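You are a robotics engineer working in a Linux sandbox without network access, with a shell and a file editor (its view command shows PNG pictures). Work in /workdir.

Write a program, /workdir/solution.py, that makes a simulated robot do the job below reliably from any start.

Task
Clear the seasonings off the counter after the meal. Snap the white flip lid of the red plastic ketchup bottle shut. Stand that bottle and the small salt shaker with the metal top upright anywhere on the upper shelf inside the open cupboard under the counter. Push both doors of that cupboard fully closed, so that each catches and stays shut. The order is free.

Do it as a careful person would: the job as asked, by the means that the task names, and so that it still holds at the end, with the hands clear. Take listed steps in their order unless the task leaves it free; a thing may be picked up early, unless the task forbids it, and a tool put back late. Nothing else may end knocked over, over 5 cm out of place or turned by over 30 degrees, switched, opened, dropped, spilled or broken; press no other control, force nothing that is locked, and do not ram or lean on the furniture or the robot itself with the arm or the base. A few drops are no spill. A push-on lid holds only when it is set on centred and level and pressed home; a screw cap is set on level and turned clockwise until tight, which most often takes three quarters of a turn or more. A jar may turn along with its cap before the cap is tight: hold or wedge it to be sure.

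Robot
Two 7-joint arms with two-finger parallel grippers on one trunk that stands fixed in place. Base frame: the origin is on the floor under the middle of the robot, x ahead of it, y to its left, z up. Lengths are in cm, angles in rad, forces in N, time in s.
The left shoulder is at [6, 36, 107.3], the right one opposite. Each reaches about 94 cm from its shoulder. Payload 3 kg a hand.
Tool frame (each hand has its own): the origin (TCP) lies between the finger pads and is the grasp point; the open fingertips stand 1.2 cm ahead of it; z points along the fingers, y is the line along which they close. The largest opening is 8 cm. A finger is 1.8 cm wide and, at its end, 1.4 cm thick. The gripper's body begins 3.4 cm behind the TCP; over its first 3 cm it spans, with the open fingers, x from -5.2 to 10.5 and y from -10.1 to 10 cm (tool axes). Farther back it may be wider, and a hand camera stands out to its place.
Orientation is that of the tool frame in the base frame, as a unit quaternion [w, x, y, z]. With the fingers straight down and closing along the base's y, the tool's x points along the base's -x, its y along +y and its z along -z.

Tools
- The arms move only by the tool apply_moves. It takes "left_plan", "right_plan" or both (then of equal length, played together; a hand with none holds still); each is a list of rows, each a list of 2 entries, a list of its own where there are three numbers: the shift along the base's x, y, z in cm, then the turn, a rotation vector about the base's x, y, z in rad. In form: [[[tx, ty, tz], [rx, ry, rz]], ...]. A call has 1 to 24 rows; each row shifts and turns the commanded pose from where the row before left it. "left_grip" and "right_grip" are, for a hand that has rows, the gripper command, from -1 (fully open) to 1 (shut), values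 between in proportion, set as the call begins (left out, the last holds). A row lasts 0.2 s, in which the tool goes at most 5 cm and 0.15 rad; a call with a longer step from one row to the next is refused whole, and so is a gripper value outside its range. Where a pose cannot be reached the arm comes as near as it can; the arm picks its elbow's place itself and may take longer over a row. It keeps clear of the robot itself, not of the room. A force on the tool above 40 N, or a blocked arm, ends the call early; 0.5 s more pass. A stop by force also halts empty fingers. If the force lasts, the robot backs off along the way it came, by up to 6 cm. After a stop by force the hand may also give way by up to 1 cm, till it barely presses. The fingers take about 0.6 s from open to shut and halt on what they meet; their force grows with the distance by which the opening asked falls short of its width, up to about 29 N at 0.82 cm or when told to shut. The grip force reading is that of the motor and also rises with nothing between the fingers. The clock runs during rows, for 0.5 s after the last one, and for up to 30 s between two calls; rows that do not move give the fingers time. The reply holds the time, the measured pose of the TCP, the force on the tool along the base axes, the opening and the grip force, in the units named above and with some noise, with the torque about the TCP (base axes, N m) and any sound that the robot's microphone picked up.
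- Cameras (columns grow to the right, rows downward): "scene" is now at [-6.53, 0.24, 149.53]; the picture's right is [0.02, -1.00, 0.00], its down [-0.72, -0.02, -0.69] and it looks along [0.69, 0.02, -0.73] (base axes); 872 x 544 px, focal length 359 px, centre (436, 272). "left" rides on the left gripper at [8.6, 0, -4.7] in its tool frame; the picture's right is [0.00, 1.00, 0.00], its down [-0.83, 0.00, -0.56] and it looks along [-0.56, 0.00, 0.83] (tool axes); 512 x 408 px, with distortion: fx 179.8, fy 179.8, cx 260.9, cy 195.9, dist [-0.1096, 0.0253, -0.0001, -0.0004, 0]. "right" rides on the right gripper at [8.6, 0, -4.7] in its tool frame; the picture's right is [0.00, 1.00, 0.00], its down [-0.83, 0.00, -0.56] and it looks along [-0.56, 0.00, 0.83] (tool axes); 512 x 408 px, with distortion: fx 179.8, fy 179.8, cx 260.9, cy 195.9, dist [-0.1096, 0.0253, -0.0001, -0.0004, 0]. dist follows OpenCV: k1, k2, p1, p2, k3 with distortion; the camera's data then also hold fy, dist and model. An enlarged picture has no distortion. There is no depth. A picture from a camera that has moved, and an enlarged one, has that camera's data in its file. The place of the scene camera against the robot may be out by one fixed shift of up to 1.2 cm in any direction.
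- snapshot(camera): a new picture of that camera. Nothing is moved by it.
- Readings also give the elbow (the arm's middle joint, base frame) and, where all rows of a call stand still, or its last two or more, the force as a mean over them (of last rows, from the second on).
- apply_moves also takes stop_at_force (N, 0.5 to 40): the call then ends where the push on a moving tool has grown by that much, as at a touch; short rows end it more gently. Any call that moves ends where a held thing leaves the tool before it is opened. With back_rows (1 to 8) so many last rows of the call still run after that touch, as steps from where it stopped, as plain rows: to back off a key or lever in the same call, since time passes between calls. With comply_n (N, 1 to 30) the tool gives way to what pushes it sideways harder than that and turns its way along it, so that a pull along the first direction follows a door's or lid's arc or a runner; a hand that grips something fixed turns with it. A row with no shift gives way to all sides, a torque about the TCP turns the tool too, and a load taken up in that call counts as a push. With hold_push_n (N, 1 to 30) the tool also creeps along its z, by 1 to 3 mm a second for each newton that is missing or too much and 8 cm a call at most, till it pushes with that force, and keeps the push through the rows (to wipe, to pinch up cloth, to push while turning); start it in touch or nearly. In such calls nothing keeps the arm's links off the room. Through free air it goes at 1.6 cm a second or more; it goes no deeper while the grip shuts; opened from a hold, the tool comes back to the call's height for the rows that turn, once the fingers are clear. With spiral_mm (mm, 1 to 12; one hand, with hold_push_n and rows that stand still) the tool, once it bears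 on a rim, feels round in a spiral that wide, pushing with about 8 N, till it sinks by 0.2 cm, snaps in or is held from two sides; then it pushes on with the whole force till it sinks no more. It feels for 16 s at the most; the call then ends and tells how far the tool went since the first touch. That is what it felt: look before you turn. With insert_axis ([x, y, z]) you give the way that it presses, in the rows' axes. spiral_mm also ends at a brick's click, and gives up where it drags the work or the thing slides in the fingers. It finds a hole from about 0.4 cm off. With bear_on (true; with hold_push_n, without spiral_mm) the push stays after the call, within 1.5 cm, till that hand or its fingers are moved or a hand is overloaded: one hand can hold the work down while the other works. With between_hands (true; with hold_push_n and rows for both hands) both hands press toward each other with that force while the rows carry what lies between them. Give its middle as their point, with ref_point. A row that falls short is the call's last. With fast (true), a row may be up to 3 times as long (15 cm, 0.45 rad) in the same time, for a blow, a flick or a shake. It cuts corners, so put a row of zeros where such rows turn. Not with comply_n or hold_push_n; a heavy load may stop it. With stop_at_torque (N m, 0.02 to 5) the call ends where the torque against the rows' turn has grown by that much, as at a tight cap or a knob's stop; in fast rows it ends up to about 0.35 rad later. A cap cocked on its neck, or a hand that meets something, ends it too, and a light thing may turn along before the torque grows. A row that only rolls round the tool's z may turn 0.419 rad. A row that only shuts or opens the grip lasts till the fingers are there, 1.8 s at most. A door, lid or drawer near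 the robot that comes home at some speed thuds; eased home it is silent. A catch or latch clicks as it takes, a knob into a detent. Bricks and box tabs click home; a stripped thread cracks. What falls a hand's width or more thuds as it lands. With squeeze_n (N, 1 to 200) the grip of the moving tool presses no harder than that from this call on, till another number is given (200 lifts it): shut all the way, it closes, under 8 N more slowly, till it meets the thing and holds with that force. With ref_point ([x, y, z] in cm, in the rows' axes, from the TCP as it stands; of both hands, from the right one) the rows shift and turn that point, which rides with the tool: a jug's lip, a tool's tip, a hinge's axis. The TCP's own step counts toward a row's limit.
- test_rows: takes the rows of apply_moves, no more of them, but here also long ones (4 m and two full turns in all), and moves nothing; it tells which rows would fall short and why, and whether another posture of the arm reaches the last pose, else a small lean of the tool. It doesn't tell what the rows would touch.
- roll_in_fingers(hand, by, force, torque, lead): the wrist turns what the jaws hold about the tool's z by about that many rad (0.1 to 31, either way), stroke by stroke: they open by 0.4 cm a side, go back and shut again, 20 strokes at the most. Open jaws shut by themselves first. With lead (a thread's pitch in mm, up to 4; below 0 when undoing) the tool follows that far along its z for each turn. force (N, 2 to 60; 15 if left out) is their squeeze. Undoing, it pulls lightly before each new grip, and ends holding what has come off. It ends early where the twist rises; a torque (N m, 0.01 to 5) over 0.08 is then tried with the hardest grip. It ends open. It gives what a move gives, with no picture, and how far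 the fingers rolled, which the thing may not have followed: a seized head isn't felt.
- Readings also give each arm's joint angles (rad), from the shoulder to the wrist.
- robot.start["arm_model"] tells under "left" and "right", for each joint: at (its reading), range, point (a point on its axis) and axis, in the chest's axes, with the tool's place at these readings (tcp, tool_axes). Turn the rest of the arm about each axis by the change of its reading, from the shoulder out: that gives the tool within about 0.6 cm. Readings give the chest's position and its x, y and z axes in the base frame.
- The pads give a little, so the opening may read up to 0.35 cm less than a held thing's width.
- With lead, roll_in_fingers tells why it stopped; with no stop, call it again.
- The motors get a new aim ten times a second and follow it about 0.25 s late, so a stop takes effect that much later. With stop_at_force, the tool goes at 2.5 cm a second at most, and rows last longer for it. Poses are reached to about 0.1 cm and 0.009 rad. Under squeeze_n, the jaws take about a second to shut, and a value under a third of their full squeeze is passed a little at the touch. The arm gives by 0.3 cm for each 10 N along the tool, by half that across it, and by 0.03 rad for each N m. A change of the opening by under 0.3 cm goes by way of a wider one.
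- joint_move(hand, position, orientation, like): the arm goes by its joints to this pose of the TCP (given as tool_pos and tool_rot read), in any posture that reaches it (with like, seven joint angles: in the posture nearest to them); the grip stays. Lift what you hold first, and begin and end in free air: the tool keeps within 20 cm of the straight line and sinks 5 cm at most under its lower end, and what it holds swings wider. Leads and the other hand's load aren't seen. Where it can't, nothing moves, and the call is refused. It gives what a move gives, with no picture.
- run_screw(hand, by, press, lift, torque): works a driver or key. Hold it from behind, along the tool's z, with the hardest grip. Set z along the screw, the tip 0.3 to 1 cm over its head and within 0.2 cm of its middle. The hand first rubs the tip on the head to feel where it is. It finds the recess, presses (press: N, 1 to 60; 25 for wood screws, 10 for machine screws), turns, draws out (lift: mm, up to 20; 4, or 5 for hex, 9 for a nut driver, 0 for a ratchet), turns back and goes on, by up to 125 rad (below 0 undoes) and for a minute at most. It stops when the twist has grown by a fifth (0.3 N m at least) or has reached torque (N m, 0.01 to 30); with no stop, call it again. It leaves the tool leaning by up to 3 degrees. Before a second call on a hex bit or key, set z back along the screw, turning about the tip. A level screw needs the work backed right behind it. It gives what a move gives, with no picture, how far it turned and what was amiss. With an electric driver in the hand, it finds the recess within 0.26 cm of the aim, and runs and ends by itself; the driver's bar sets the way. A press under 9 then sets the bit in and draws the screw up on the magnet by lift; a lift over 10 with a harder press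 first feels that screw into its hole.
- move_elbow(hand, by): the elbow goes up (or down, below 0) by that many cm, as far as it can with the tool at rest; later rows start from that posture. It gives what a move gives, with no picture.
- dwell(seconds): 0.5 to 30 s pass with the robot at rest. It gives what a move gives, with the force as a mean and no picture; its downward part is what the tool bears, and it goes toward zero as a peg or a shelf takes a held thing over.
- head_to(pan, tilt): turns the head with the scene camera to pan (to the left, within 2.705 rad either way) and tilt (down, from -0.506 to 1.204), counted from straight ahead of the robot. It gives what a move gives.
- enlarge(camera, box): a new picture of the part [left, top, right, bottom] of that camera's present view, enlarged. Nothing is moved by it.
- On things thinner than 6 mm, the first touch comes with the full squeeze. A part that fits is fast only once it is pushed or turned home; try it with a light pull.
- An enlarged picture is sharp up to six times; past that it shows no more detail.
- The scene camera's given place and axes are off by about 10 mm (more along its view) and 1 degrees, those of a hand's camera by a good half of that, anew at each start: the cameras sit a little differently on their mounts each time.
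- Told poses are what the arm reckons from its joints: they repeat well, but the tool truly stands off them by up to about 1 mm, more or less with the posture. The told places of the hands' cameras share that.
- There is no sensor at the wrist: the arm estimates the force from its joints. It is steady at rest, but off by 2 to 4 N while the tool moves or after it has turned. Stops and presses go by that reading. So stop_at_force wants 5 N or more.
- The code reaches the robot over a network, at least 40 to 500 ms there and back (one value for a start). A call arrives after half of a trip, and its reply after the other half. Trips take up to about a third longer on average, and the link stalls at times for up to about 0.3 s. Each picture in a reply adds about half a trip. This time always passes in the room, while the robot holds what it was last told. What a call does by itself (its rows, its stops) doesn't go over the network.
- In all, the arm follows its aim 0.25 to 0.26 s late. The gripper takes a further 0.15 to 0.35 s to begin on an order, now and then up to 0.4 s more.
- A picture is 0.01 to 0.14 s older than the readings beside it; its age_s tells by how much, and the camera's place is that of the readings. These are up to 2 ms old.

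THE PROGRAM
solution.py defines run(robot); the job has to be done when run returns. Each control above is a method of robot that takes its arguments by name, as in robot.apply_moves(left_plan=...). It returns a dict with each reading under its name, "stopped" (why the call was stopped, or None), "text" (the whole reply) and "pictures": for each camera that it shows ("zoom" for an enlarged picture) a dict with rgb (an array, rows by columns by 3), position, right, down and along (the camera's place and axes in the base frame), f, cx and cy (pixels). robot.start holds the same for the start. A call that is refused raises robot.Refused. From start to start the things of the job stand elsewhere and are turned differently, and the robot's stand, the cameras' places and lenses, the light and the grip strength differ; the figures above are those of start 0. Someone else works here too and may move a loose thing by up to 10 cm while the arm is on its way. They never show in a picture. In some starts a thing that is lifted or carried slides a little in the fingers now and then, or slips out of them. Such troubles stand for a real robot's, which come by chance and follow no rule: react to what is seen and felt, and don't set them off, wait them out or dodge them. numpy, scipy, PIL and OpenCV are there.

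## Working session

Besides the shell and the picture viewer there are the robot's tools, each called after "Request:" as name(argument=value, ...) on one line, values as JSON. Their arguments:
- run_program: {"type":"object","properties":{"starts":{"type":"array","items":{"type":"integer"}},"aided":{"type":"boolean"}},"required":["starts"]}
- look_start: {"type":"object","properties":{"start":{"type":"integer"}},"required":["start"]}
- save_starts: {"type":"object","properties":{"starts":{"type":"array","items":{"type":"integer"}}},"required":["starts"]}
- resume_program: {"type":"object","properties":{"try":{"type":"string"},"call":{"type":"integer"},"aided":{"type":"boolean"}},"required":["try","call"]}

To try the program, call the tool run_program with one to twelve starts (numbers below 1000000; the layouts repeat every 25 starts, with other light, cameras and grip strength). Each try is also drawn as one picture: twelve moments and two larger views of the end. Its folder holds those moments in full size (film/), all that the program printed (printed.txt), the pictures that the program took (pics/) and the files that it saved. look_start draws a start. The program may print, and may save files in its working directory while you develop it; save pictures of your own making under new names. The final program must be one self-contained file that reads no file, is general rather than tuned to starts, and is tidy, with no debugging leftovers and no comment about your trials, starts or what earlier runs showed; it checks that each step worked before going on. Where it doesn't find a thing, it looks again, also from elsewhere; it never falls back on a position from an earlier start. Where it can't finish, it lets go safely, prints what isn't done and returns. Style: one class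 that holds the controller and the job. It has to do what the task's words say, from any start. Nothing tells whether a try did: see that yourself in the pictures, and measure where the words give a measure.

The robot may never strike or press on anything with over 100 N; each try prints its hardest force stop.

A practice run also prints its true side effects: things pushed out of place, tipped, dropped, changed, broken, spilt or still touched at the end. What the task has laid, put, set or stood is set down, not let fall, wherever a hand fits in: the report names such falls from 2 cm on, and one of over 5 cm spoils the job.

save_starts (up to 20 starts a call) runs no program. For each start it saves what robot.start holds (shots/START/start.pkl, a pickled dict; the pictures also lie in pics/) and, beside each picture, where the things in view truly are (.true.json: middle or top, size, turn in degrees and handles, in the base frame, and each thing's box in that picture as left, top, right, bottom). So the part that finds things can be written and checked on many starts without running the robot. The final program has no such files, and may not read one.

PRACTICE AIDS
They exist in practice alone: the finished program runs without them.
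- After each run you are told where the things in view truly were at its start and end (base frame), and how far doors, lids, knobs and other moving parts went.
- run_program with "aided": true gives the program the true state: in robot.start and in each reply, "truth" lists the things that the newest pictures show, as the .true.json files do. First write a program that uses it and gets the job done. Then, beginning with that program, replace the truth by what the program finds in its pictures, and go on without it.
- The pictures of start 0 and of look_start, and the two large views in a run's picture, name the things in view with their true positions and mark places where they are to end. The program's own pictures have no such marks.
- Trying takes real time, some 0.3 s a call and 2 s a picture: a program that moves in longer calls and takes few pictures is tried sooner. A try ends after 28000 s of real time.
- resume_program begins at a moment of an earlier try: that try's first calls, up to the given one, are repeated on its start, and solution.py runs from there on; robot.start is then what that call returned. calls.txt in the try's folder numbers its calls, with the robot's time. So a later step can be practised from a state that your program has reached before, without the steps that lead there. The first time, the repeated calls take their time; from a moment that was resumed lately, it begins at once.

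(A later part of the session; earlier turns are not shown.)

```bash
cd /workdir; cat src/44_work.py
```

```text
    # ---------------------------------------------------------- the lid
    def lid_path(self, axes):
        """The TCP's way down behind the lid, round with it and onto the cap."""
        bottle = self.where["bottle"]
        behind = on_lid(bottle, LID_OPEN, axes, off=1.0)
        arc = [on_lid(bottle, angle, axes) for angle in np.linspace(LID_OPEN, 0.35, 7)]
        return np.stack([behind + 4 * UP, behind, *arc, on_lid(bottle, 0, axes, reach=2.3)], 1)

    def lid_ways(self):
        """The better hand for shutting the lid, and its ways to do it."""
        bottle = self.where["bottle"]
        scene = self.blocks(without=["bottle"]), SHUT_HAND
        shut, opened = (thing_blocks(make_thing("bottle", bottle.row, bottle.level, lid_open=state))
                        for state in (False, True))

        def make_plan(azimuth, pitch, flip):
            axes = tool_axes(azimuth, pitch, np.pi * (flip > 0.5))
            pos = self.lid_path(axes)[:, [0, 1, 4, 9]]
            near = np.min([tool_clearance(pos[:, step], axes, own, HAND_BALLS)
                           for step, own in ((1, opened), (2, shut), (3, shut))], 0)
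            hooked = np.maximum(axes[:, :, 2] @ heading(bottle.yaw), 0)
            bonus = np.where(near > 0.5, np.minimum(near - 1.5, 0) - 2 * hooked - np.abs(pitch - 0.9) / 2, -FAR)
            return SimpleNamespace(pos=pos, axes=axes[:, None], scenes=[scene] * 4, key=0, bonus=bonus)

        return self.best_ways(make_plan, [-np.pi, 0.4, 0], [np.pi, 1.4, 1])

    def shut_lid(self):
        """Folds the lid down with the shut fingers and presses it till it clicks."""
        hand, ways = self.lid_ways()
        if not hand or ways.merit[0] < 0.5:
            self.bring_nearer("bottle", HANDS)
            return
        axes = self.begin(hand, ways, SHUT).axes[0]
        self.confirm(hand, "bottle")
        path = [(pos, axes) for pos in self.lid_path(axes[None])[0]]
        with self.handling("bottle"):
            self.slide(hand, path[:2])
            self.slide(hand, path[2:-1], 0.4)
            self.clicked = False
            self.lead(hand, [(path[-1][0] + 0.6 * UP, axes), (path[-1][0] - 1.4 * UP, axes)], 0.2, stop_at_force=15)
            self.snapped = self.clicked
            self.lead(hand, [(path[-1][0] + 5 * UP, axes)])
            if not self.snapped:
                raise RuntimeError("the lid did not click")
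        self.where["bottle"].lid_open = False

    # ---------------------------------------------------------- the doors
    def door_ways(self, name, goal):
        """Ways to swing a door to the goal angle with the shut fingers."""
        side, start, inner = DOORS[name], self.door[name], goal > self.door[name]
        angles = np.r_[start, start, np.linspace(start, goal, int(abs(goal - start) / 0.16) + 2), goal, goal]
        off, back = np.zeros((2, len(angles)))
        off[[0, 1, -2, -1]], back[[0, -1]] = 1.5 if inner else 2.5, 5
        blocks, scenes = self.blocks(without=[name]), []
        for angle, stand_off in zip(angles, off):
            leaf, handle = door_blocks(self.kitchen, side, angle)
            leaf[7] = -1.2
            scenes.append((blocks + [leaf, handle], SHUT_HAND if stand_off else HAND_BALLS))

        def make_plan(radius, height, slant, pitch, roll, follows):
            height, pos, axes = np.minimum(height, DOOR_TOP - 1.8), [], []
            for step, angle in enumerate(angles):
                facing = self.kitchen[2] - side * (follows * angle + (1 - follows) * (start + goal) / 2)
                axes.append(tool_axes(facing + np.pi * inner + slant, pitch, roll))
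                pos.append(on_door(self.kitchen, side, angle, radius, height, axes[-1], inner, off[step])
                           - back[step] * axes[-1][:, :, 2])
            bonus = np.minimum(radius - 30, 0) / 12 - np.maximum(radius - 40, 0) / 5 - np.abs(slant) * np.cos(pitch) / 2
            return SimpleNamespace(pos=np.stack(pos, 1), axes=np.stack(axes, 1), scenes=scenes, key=len(pos) // 2,
                                   bonus=bonus)

        slant = 1.9 if inner else 1.2
        hand, ways = self.best_ways(make_plan, [32 if inner else 14, 44, -slant, -0.2, -np.pi, 0],
                                    [43, 94, slant, 1.7 if goal else 1.1, np.pi, 1])
        return hand, ways, angles

    def swing_door(self, name, goal):
        """Swings a door to the goal angle; at 0 it is pressed home."""
        hand, ways, angles = self.door_ways(name, goal)
        if not hand:
            raise RuntimeError(f"no hand can swing the {name}")
        way = self.begin(hand, ways, SHUT)
        path = list(zip(way.pos, way.axes))
        self.clicked = False
        self.doubted.add(name)
        if goal:
            stopped = self.lead(hand, path[1:-2], 0.5, stop_at_force=14)
        else:
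            near, home = ((way.pos[-3] + depth * heading(self.kitchen[2]), way.axes[-3]) for depth in (-1.2, 2.0))
            stopped = (self.lead(hand, path[1:-3] + [near], 0.5, stop_at_force=14)
                       or self.lead(hand, [home], 0.2, stop_at_force=12))
        here, axes = self.pose(hand)
        fine = np.linspace(2, len(path) - 3, 100)
        apart = np.linalg.norm(np.stack([np.interp(fine, range(len(path)), p) for p in way.pos.T], 1) - here, axis=1)
        self.door[name] = float(np.interp(fine[np.argmin(apart)], range(len(path)), angles))
        if abs(self.door[name] - goal) > 0.07:
            off = way.pos[1] - way.pos[2]
            self.lead(hand, [(here + off, axes), (here + off - 5 * axes[:, 2], axes)])
            raise RuntimeError(f"the {name} is blocked at {math.degrees(self.door[name]):.0f} degrees")
        self.door[name] = goal
        self.lead(hand, path[-2:])
        if goal == 0 and not (stopped and self.clicked):
            raise RuntimeError(f"the {name} did not click into its catch")
        self.doubted.remove(name)

    def shut_door(self, name):
        while self.door[name] > 0.5:
            self.swing_door(name, max(self.door[name] - 0.62, 0.35))
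        self.swing_door(name, 0.0)

    def widest(self, name):
        """How far a door can open before it nears the robot's body."""
        side = DOORS[name]
        for angle in np.arange(self.door[name], np.pi / 2, 0.02):
            edge = placed(door_frame(self.kitchen, side, angle),
                          [[0, -side * DOOR_WIDTH, 72], [-4.6, -side * 43, 72], [0, -side * 38, 72]])
            if distance_to(OWN_BLOCKS, edge[None], np.zeros(3))[0] < 3:
                return angle
        return max(np.pi / 2, self.door[name])

    # ---------------------------------------------------------- carrying
    def grasps(self, hand, name, without=()):
        """Ways to reach for a thing, take it and lift it."""
        kind, thing = THINGS[name], self.where[name]
        first, last = (int(grip_style(pitch, 0)) for pitch in kind.pitches)
        azimuth, style = grid(bearing(thing.foot - SHOULDER[hand]) + np.arange(-1.9, 1.91, 0.12),
                              np.arange(first, last + 2))
        axes = style_axes(azimuth, style)
        at = np.tile(thing.foot + kind.grip_at * UP, (len(axes), 1))
        own = thing_blocks(thing)
        near = tool_clearance(at, axes, own, OPEN_HAND)
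        lens = tool_clearance(at, axes, own, np.array([[*CAMERA_AT, 0]]))
        bonus = np.where(near > 0, np.minimum(near - 0.8, 0) + np.minimum(lens - 1.2, 0) / 3, -FAR)
        if thing.lid_open:
            bonus = np.where(np.cos(azimuth - thing.yaw) > 0.8, bonus, -FAR)
        pos = np.stack([at - 8 * axes[:, :, 2], at - 4 * axes[:, :, 2], at, at + LIFT * UP], 1)
        scene = self.blocks(without=[name, *without]), OPEN_HAND
        ways = strokes(hand, SimpleNamespace(pos=pos, axes=axes[:, None], scenes=[scene] * 4, key=2, bonus=bonus),
                       TIGHT, keep=2500)
        ways.style = style[ways.index]
        return ways

    def free_space(self, feet, name):
        """How far places on a surface are from the cupboard's sides and from all on it but this thing."""
        blocks = [*self.clutter.values(), *(block(self.kitchen, *spans) for spans in FURNITURE[3:5])]
        blocks += [b for other, thing in self.where.items() if other != name for b in thing_blocks(thing)]
        return distance_to(blocks, (feet[:, None] + 2.5 * UP).astype(np.float32), [0.0])

    def settings(self, hand, name, level, grasp_merit, door=None, liking=None):
        """Ways to bring a thing to a free place on the shelf or the counter, set it down and leave it."""
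        kind = THINGS[name]
        scene = self.blocks(without=[name], door=door), OPEN_HAND
        edge = SURFACES[level][0] + kind.radius
        heights, radii = np.array(kind.balls).T

        def make_plan(x, y, azimuth, pitch, flip):
            feet, style = placed(self.kitchen, np.stack([x, y, np.full(len(x), level)], 1)), grip_style(pitch, flip)
            axes, at = style_axes(self.kitchen[2] + azimuth, style), feet + kind.grip_at * UP
            back = -10 * heading(self.kitchen[2] + azimuth) * (level == SHELF)
            pos = np.stack([at + 3.5 * UP + back, at + LIFT * UP + 0.7 * back, at + LIFT * UP, at,
                            at - 4 * axes[:, :, 2], at - 8 * axes[:, :, 2]], 1)
            space = self.free_space(feet, name) - kind.radius
            entering = distance_to(scene[0], (feet + back)[:, None] + np.outer(heights + 3.5, UP), radii)
            bonus = (np.minimum(space - 3.5, 0) / 1.5 + np.minimum(x - edge - 2, 0) + np.minimum(entering - 3, 0)
                     + np.minimum([grasp_merit.get(s, -FAR) for s in style], ROOMY) - ROOMY)
            bonus = np.where((space > 1.2) & (entering > TIGHT), bonus + (liking(feet) if liking else 0), -FAR)
            return SimpleNamespace(pos=pos, axes=axes[:, None], scenes=[scene] * 6, key=2, bonus=bonus)

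        pitches = np.array([min(grasp_merit) // 2 - 0.5, max(grasp_merit) // 2 + 0.5]) * PITCH_STEP
        ways = search(hand, make_plan, [edge + 0.8, -36, -1.3, pitches[0], 0],
                      [edge + (8 if level == SHELF else 20), 36, 1.3, pitches[1], 1], self.rng, 5000)
        ways.style, ways.foot = grip_style(*ways.choice.T[3:]), ways.pos[:, 3] - kind.grip_at * UP
        return ways

    def transfer(self, name, level, without=(), door=None, liking=None):
        """The better hand's grasps and settings for moving a thing to that level; None if no hand can."""
        best = None
        for hand in HANDS:
            grasps = self.grasps(hand, name, without)
            merits = {style: grasps.merit[grasps.style == style].max() for style in set(grasps.style)}
            settings = self.settings(hand, name, level, merits, door, liking) if merits else grasps
            if len(settings.q):
                merit = settings.merit[0] - 0.3 * (hand in self.parked)
                if not best or merit > best.merit:
                    best = SimpleNamespace(name=name, level=level, liking=liking, hand=hand, grasps=grasps,
                                           settings=settings, merit=merit)
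        return best

    def leaving_room(self, name, later):
        """A liking for places on the shelf that leave the later transfer its best ways."""
        ways, radius = picked(later.settings, slice(300)), THINGS[name].radius
        ys, loss = np.arange(-36, 37, 2.0), []
        for y in ys:
            foot = placed(self.kitchen, [SHELF_EDGE + radius + 2.5, y, SHELF])
            blocks = thing_blocks(make_thing(name, [*foot[:2], self.kitchen[2]], SHELF))
            room = np.min([tool_clearance(ways.pos[:, step], ways.axes[:, step], blocks, OPEN_HAND)
                           for step in range(5)], 0)
            room = np.minimum(room, np.linalg.norm(ways.foot - foot, axis=1) - radius - THINGS[later.name].radius)
            loss.append(max((ways.merit + np.minimum(room - ways.room, 0)).max() - ways.merit[0], -4))
        return lambda feet: np.interp(within(self.kitchen, feet)[:, 1], ys, loss)

    def take_hold(self, hand, name):
        self.grip(hand, SHUT)
        if not THINGS[name].gaps[0] < self.gap(hand) < THINGS[name].gaps[1]:
            raise RuntimeError(f"the fingers did not take the {name} (opening {self.gap(hand):.1f} cm)")

    def check_hold(self, hand):
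        if self.gap(hand) < HOLDING:
            raise RuntimeError(f"the {self.load[hand].name} slipped out of the fingers")

    def held_thing(self, hand):
        """The load as it should hang in the fingers."""
        (pos, axes), load = self.pose(hand), self.load[hand]
        return make_thing(load.name, [*pos[:2], bearing(axes[:, 2]) + load.yaw], pos[2] - THINGS[load.name].grip_at,
                          lid_open=load.lid_open)

    def looks_shifted(self, hand):
        """Whether the hand's camera shows the load otherwise than at the last look."""
        self.check_hold(hand)
        load = self.load[hand]
        before, load.view = load.view, self.take(hand)
        return likeness(before, load.view, self.held_thing(hand)) < 0.4

    def lower(self, hand, level):
        """Lowers the load's foot as far as to a level, and tells whether it met something before that."""
        pos, axes = self.pose(hand)
        met = self.lead(hand, [(pos + (level - self.held_thing(hand).level) * UP, axes)], 0.25, stop_at_force=6)
        self.check_hold(hand)
        return met

    def feel_free(self, hand):
        """Checks that the load, carried low over the counter, has not slid down onto it."""
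        pose = self.pose(hand)
        if self.lower(hand, COUNTER + 0.6):
            raise RuntimeError(f"the {self.load[hand].name} slid in the fingers")
        self.slide(hand, [pose])

    def choose_grasp(self, plan):
        """The best of a transfer's grasps from which a route leads on to one of its settings."""
        grasps, settings = plan.grasps, picked(plan.settings, slice(200))
        apart = np.linalg.norm(grasps.q[:, None, -1] - settings.q[:, 0], axis=2)
        best = np.array([grasps.merit[grasps.style == style].max() for style in settings.style])
        worth = np.where(grasps.style[:, None] == settings.style,
                         settings.merit + grasps.merit[:, None] - best - 0.3 * apart, -np.inf)
        blocks = self.blocks(plan.hand, without=[plan.name])
        for _ in range(8):
            i, j = np.unravel_index(np.argmax(worth), worth.shape)
            axes = grasps.axes[i, 0]
            if np.isfinite(worth[i, j]) and find_route(plan.hand, grasps.q[i, -1], settings.q[j, 0], blocks,
                                                       loaded_hand(plan.name, axes), self.rng, axes[2], effort=300):
                return picked(grasps, [i])
            worth -= 1.5 * np.outer(np.linalg.norm(grasps.q[:, -1] - grasps.q[i, -1], axis=1) < 1,
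                                    np.linalg.norm(settings.q[:, 0] - settings.q[j, 0], axis=1) < 1)
        raise RuntimeError(f"no route for carrying the {plan.name}")

    def pick_up(self, hand, name, grasp):
        """Takes a thing by its top, lifts it a little and checks that it came along."""
        grasp = self.begin(hand, grasp, OPEN)
        self.confirm(hand, name)
        axes, at = grasp.axes[0], self.where[name].foot + THINGS[name].grip_at * UP
        with self.handling(name):
            self.slide(hand, [(at - 5 * axes[:, 2], axes), (at, axes)])
            self.take_hold(hand, name)
        self.note_load(hand, self.where.pop(name), axes)
        self.slide(hand, [(at + LIFT * UP, axes)], 1.0)
        if self.looks_shifted(hand):
            self.feel_free(hand)

    def note_load(self, hand, thing, axes):
        """Notes what a hand holds, how it holds it and how that looks."""
        self.load[hand] = SimpleNamespace(name=thing.name, lid_open=thing.lid_open, view=self.take(hand), up=axes[2],
                                          style=int(grip_style(math.asin(-axes[2, 2]), axes[2, 0] + 0.5)),
                                          yaw=thing.yaw - bearing(axes[:, 2]), balls=loaded_hand(thing.name, axes))

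    def glide(self, hand, settings, level):
        """Carries the load straight and low over the counter, to a setting on it or off its edge."""
        (pos, axes), load, part = self.pose(hand), self.load[hand], np.linspace(0, 1, 13)
        if level == COUNTER:
            shift, turned = settings.pos[:, 2] - pos, wrap(bearing(settings.axes[:, 0, :, 2]) - bearing(axes[:, 2]))
            inner = 1.0
        else:
            course, turned = grid(np.linspace(-1.2, 1.2, 13), np.linspace(-1, 1, 9))
            depth, radius = within(self.kitchen, pos)[0] - COUNTER_EDGE, THINGS[load.name].radius
            shift = -heading(self.kitchen[2] + course) * ((depth + radius) / np.cos(course))[:, None]
            inner = max(depth - radius - 0.5, 0) / (depth + radius)
        ways = self.ways_from_here(hand, pos + shift[:, None] * part[:, None], rot_z(np.outer(turned, part)) @ axes,
                                   load.balls, LIFT - 0.9)
        if not len(ways.q):
            return
        apart = np.linalg.norm(ways.q[:, None, -1] - settings.q[:, 0], axis=2)
        best = ways.index[np.argmax(ways.merit + (settings.merit - apart).max(1))]
        legs = np.linspace(0, inner, int(inner * np.linalg.norm(shift[best]) / 15) + 2)[1:]
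        *stops, end = [(pos + done * shift[best], rot_z(done * turned[best]) @ axes) for done in (*legs, 1.0)]
        for stop in stops:
            self.slide(hand, [stop], 2.0)
            if self.looks_shifted(hand):
                self.feel_free(hand)
        if inner < 1:
            self.slide(hand, [end], 2.0)
            if self.looks_shifted(hand):
                self.slide(hand, [(place + LIFT * UP, held) for place, held in (end, stops[-1])])
                self.feel_free(hand)
                self.slide(hand, [end], 2.0)

    def set_down(self, hand, settings, level):
        """Brings the load low over its place in short legs, a little higher once it looks slid, and leaves it."""
        way = picked(settings, self.go_to_any(hand, settings.q[:, 0], settings.merit))
        load, axes, rise = self.load[hand], way.axes[0], 0.0
        load.view = self.take(hand)
        for pos in np.linspace(way.pos[1], way.pos[2], 3 if level == SHELF else 1):
            if self.lead(hand, [(pos + rise * UP, axes)], stop_at_force=12):
                self.check_hold(hand)
                self.slide(hand, [(way.pos[0], axes)])
                raise RuntimeError(f"the {load.name} met something on the way to its place")
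            if self.looks_shifted(hand):
                rise = 0.7
        self.release(hand, level)

    def release(self, hand, level, askew=False):
        """Lowers the load onto the surface under it, sees to it that it stands upright, and leaves it."""
        name, above = self.load[hand].name, self.pose(hand)
        if not self.lower(hand, level - 1.2):
            self.slide(hand, [above])
            raise RuntimeError(f"the {name} did not meet anything to stand on")
        held = self.held_thing(hand)
        thing = make_thing(name, held.row, level, lid_open=held.lid_open)
        if askew or held.level > level + 0.9:
            with suppress(RuntimeError):
                self.straighten(hand, thing)
            with suppress(RuntimeError):
                self.park(OTHER[hand])
        self.let_go(hand)
        self.load[hand] = None
        (pos, axes), (aside, rise) = self.pose(hand), grid([0, -0.3, 0.3], [0, 0.3, 0.8])
        back = unit(np.outer(aside, axes[:, 1]) + np.outer(rise, UP) - axes[:, 2])
        places = pos - 3 * axes[:, 2] + back[:, None] * np.array([[0], [2.5], [5]])
        ways = self.ways_from_here(hand, places, axes, OPEN_HAND, -1, -3 * np.hypot(aside, rise))
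        self.where[name] = thing
        with self.handling(name):
            self.slide(hand, [(place, axes) for place in (ways.pos[0] if len(ways.q) else places[0])[::2]])
        self.confirm(hand, name)

    def straighten(self, hand, thing):
        """Turns the load upright on its foot, watched by the other hand's camera, and notes where it then stands."""
        height = THINGS[thing.name].height
        for _ in range(3):
            (pos, axes), views = self.pose(hand), []
            sights = thing.foot + np.outer([0.1, 0.3, 0.6], height * UP)
            for _ in range(2):
                views.append(self.look_at(sights, (0.25, 0.9), 28 + height / 2, views))
                views.append(self.zoom(views[-1], (sights[:, None] + (3 + height / 3) * CORNERS).reshape(-1, 3)))
            foot, lean = find_lean(make_thing(thing.name, self.held_thing(hand).row, thing.level), views,
                                   bearing(axes[:, 2]), self.rng)
            thing.row[:2] = thing.foot[:2] = foot[:2]
            if abs(lean) < 0.08:
                return
            share, across = np.linspace(1, 0.4, 7), heading(bearing(axes[:, 2]) + np.pi / 2)
            turns = Rotation.from_rotvec(np.outer(-lean * np.outer(share, [0, 0.5, 1]), across)).as_matrix()
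            turns = turns.reshape(len(share), -1, 3, 3)
            ways = self.ways_from_here(hand, foot + 0.4 * UP + turns @ (pos - foot), turns @ axes, HAND_BALLS, 0.3,
                                       10 * (share - 1))
            if not len(ways.q):
                return
            self.slide(hand, list(zip(ways.pos[0], ways.axes[0])), 0.7)
            self.lower(hand, self.held_thing(hand).level - 2.5)

    def carry(self, plan):
        self.park(OTHER[plan.hand])
        grasp = self.choose_grasp(plan)
        again = self.settings(plan.hand, plan.name, plan.level, {grasp.style[0]: ROOMY}, liking=plan.liking)
        settings = joined([picked(plan.settings, plan.settings.style == grasp.style[0]), again])
        self.pick_up(plan.hand, plan.name, grasp)
        self.glide(plan.hand, settings, plan.level)
        self.set_down(plan.hand, settings, plan.level)

    def bring_nearer(self, name, hands):
        """Moves a thing on the counter to where these hands reach it with ease."""
        def liking(feet):
            reach = np.min([np.linalg.norm((feet - SHOULDER[hand])[:, :2], axis=1) for hand in hands], 0)
            return -np.abs(reach - 62) / 8

        plan = self.transfer(name, COUNTER, liking=liking)
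        if not plan:
            raise RuntimeError(f"no hand can move the {name}")
        self.carry(plan)

    def shelf_merit(self, hand, name, door=None):
        """How well a hand could set a thing on the shelf if it held it the best way."""
        first, last = (int(grip_style(pitch, 0)) for pitch in THINGS[name].pitches)
        ways = self.settings(hand, name, SHELF, dict.fromkeys(range(first, last + 2), ROOMY), door)
        return ways.merit[0] if len(ways.q) else -FAR

    def make_way(self, names):
        """Opens a door that is ajar farther, if that makes the shelf much easier to reach."""
        def ease(door):
            plans = [self.transfer(name, SHELF, without=names, door=door) for name in names]
            return sum(min(plan.merit, 2.8) if plan else -1 for plan in plans)

        name = min(DOORS, key=self.door.get)
        now, widest = ease({}), self.widest(name)
        if now < 2.5 * len(names):
            angles = [a for a in {min(0.8, widest), min(0.95, widest)} if a > self.door[name] + 0.15]
            gains = {angle: ease({name: angle}) - now - 0.2 * angle for angle in angles}
            if gains and max(gains.values()) > 0.8:
                self.swing_door(name, max(gains, key=gains.get))

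    def stow(self, names):
        """Takes one of these things from the counter to the shelf, or nearer to a hand that can."""
        self.make_way(names)
        plans = {name: self.transfer(name, SHELF) for name in names}
        name = max(names, key=lambda n: min(plans[n].merit, 2.5) + 0.3 * (n == "shaker") if plans[n] else -FAR)
        others = [other for other in names if other != name]
        later = self.transfer(others[0], SHELF, without=[name]) if others else None
        liking = self.leaving_room(name, later) if later else None
        plan = self.transfer(name, SHELF, liking=liking)
        if not plans[name] or plans[name].merit < 0.8:
            merits = {hand: self.shelf_merit(hand, name) for hand in HANDS}
            hand = max(merits, key=merits.get)
            far = np.linalg.norm((self.where[name].foot - SHOULDER[hand])[:2]) > 78
            if far and merits[hand] > (plan.merit + 0.7 if plan else -FAR):
                self.bring_nearer(name, [hand])
                return
        if not plan:
            raise RuntimeError(f"no hand can take the {name} to the shelf")
        self.carry(plan)
```

```bash
cd /workdir; cat src/48_run.py
```

```text
    # ---------------------------------------------------------- putting things right
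    def retreat(self, hand):
        """Takes an empty hand back from a lost thing, and straight out of the room in which that may be."""
        (pos, axes), start = self.pose(hand), self.joints(hand)
        if clearance(hand, start, self.blocks(hand), OPEN_HAND)[0] > 0:
            return
        self.grip(hand, OPEN)
        back = pos + 6 * unit(0.3 * UP - axes[:, 2])
        way, length = unit(self.rng.normal(size=(3000, 3)) + UP - axes[:, 2]), self.rng.uniform(1, 45, 3000)
        steps = back + (way * length[:, None])[:, None] * np.linspace(0, 1, 9)[:, None]
        known = self.blocks(hand, without=self.lost), OPEN_HAND
        plan = SimpleNamespace(pos=steps, axes=axes, key=0, bonus=way @ (UP - axes[:, 2]) - length / 15,
                               scenes=[([], OPEN_HAND)] + [known] * 7 + [(self.blocks(hand), OPEN_HAND)])
        ways = strokes(hand, plan, 0.5, start=start)
        self.slide(hand, [(back, axes)] + [(end, axes) for end in ways.pos[:1, -1]], 2.0)

    def note_slips(self):
        """A thing that has left the fingers is to be looked for on the surface under them, if there is one."""
        for hand, load in self.load.items():
            if load and self.gap(hand) < HOLDING:
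                self.load[hand], pos = None, self.pose(hand)[0]
                level = COUNTER if pos[2] > COUNTER else SHELF
                if within(self.kitchen, pos)[0] > SURFACES[level][0] - 4:
                    self.lost[load.name] = make_thing(load.name, [*pos[:2], 0], level)

    def put_down(self, hand):
        """Sets what a hand still holds down where it is, or else on a free place on the shelf or the counter."""
        load, held = self.load[hand], self.held_thing(hand)
        depth = within(self.kitchen, held.foot)[0] - THINGS[load.name].radius
        for level, (edge, *_) in SURFACES.items():
            if depth > edge and -1 < held.level - level < 2.5 * LIFT:
                self.release(hand, level)
                return
        load.balls = loaded_hand(load.name, style_axes(0, load.style), slack=3)
        for level in self.rng.permutation(list(SURFACES)):
            settings = self.settings(hand, load.name, level, {load.style: ROOMY})
            if len(settings.q):
                self.set_down(hand, settings, level)
                return
        raise RuntimeError(f"no place for the {load.name}")

    def raising_ways(self, thing):
        """Ways to take a lying thing by its top, swing it round, tip it up on its foot and leave it."""
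        kind, blocks = THINGS[thing.name], self.blocks(without=[thing.name])
        part = np.array([0, 0, 0, 0.25, 0.5, 0.75, 1, 1, 1, 1, 1, 1, 1, 1])
        tilt = np.pi / 2 * np.array([1, 1, 1, 1, 1, 1, 1, 0.8, 0.6, 0.4, 0.2, 0, 0, 0])
        lift, back = np.r_[0, 0, np.full(10, 1.2), 0, 0], np.r_[8, np.zeros(12), 8]
        heights, radii = np.array(kind.balls).T

        def make_plan(pitch, flip, turned, x, y):
            frames = rot_z(thing.yaw + np.outer(turned, part)) @ rot_y(tilt)
            feet = thing.foot + np.c_[x, y, 0 * x][:, None] * part[:, None]
            feet[..., 2] = thing.level + lift + kind.thickness / 2 * np.sin(tilt)
            axes = frames @ tool_axes(0, pitch, np.pi * (flip > 0.5))[:, None]
            pos = feet + frames[..., 2] * kind.grip_at - back[:, None] * axes[..., 2]
            swept = np.min([self.free_space(feet[:, step] + frames[:, step, :, 2] * height, thing.name) - radius
                            for step in range(3, 8) for height, radius in zip(heights, radii)], 0)
            space = np.minimum(self.free_space(feet[:, -1], thing.name),
                               within(self.kitchen, feet[:, -1])[:, 0] - SURFACES[thing.level][0]) - kind.radius
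            bonus = np.minimum(swept - 1, 0) + np.minimum(space - 3, 0) - np.abs(turned) / 3 - np.hypot(x, y) / 10
            scenes = [(blocks, OPEN_HAND if step in (0, 12, 13) else HAND_BALLS) for step in range(len(part))]
            return SimpleNamespace(pos=pos, axes=axes, scenes=scenes, key=11, bonus=np.where(space > 0.8, bonus, -FAR))

        return self.best_ways(make_plan, [kind.pitches[0], 0, -np.pi, -12, -12], [0.8, 1, np.pi, 12, 12])

    def stand_up(self, name):
        """Stands a thing that has fallen over on its foot again."""
        thing = self.where[name]
        hand, ways = self.raising_ways(thing)
        if not hand:
            raise RuntimeError(f"no hand can stand the {name} up")
        way = self.begin(hand, ways, OPEN)
        path = list(zip(way.pos, way.axes))
        self.confirm(hand, name)
        self.lost[name] = self.where.pop(name)
        self.slide(hand, path[1:2], 1.0)
        self.take_hold(hand, name)
        try:
            self.slide(hand, path[2:-2], 1.0)
        except RuntimeError:
            self.lead(hand, [(self.pose(hand)[0] - 3 * UP, self.pose(hand)[1])], 0.25, stop_at_force=6)
            self.let_go(hand)
            raise
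        del self.lost[name]
        axes = way.axes[-1]
        self.note_load(hand, make_thing(name, [0, 0, bearing(axes[:, 2])], thing.level, lid_open=thing.lid_open), axes)
        self.release(hand, thing.level, askew=True)

    # ---------------------------------------------------------- the order of the work
    def open_steps(self):
        """What remains to be done, the most urgent first: each step's name, tries, method and arguments."""
        if not self.surveyed:
            return [("look over the kitchen", 3, self.survey)]
        steps = [(f"put the {load.name} down", 6, self.put_down, hand) for hand, load in self.load.items() if load]
        if steps:
            return steps
        steps += [(f"find the {name} again", 8, self.find_again, name) for name in self.lost]
        steps += [(f"stand the {name} up", 5, self.stand_up, name) for name, thing in self.where.items() if thing.lying]
        steps += [(f"look at the {name}", 4, self.check_door, name) for name in self.doubted]
        standing = {name: thing for name, thing in self.where.items() if not thing.lying}
        if "bottle" in standing and not self.snapped:
            steps.append(("snap the lid shut", 5, self.shut_lid))
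        out = [name for name in THINGS if name in standing and standing[name].level == COUNTER]
        steps += [(f"put the {' and the '.join(names)} on the shelf", 6, self.stow, names)
                  for names in ([out, out[:1], out[1:]] if len(out) > 1 else [out]) if names]
        return steps + [(f"shut the {name}", 3, self.shut_door, name)
                        for name in sorted(DOORS, key=self.door.get, reverse=True) if self.door[name]]

    def attempt(self, what, method, *arguments):
        try:
            method(*arguments)
        except (RuntimeError, ValueError, self.robot.Refused) as trouble:
            print(f"Trouble while trying to {what}: {trouble}")
            self.note_slips()

    def run(self):
        """Does the open steps till none is left or has a try left, clears the hands and tells the outcome."""
        tried = Counter()
        while steps := [step for step in self.open_steps() if tried[step[0]] < step[1]]:
            what, _, *call = steps[0]
            tried[what] += 1
            self.attempt(what, *call)
        if self.kitchen is not None:
            for hand in HANDS:
                self.attempt(f"clear the {hand} hand", self.park, hand)
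        undone = [step[0] for step in self.open_steps()]
        undone += [f"find the {name}" for name in THINGS if name not in {**self.where, **self.lost}]
        print("Not done: " + "; ".join(undone) if undone else "The job is done.")


def run(robot):
    Job(robot).run()
```

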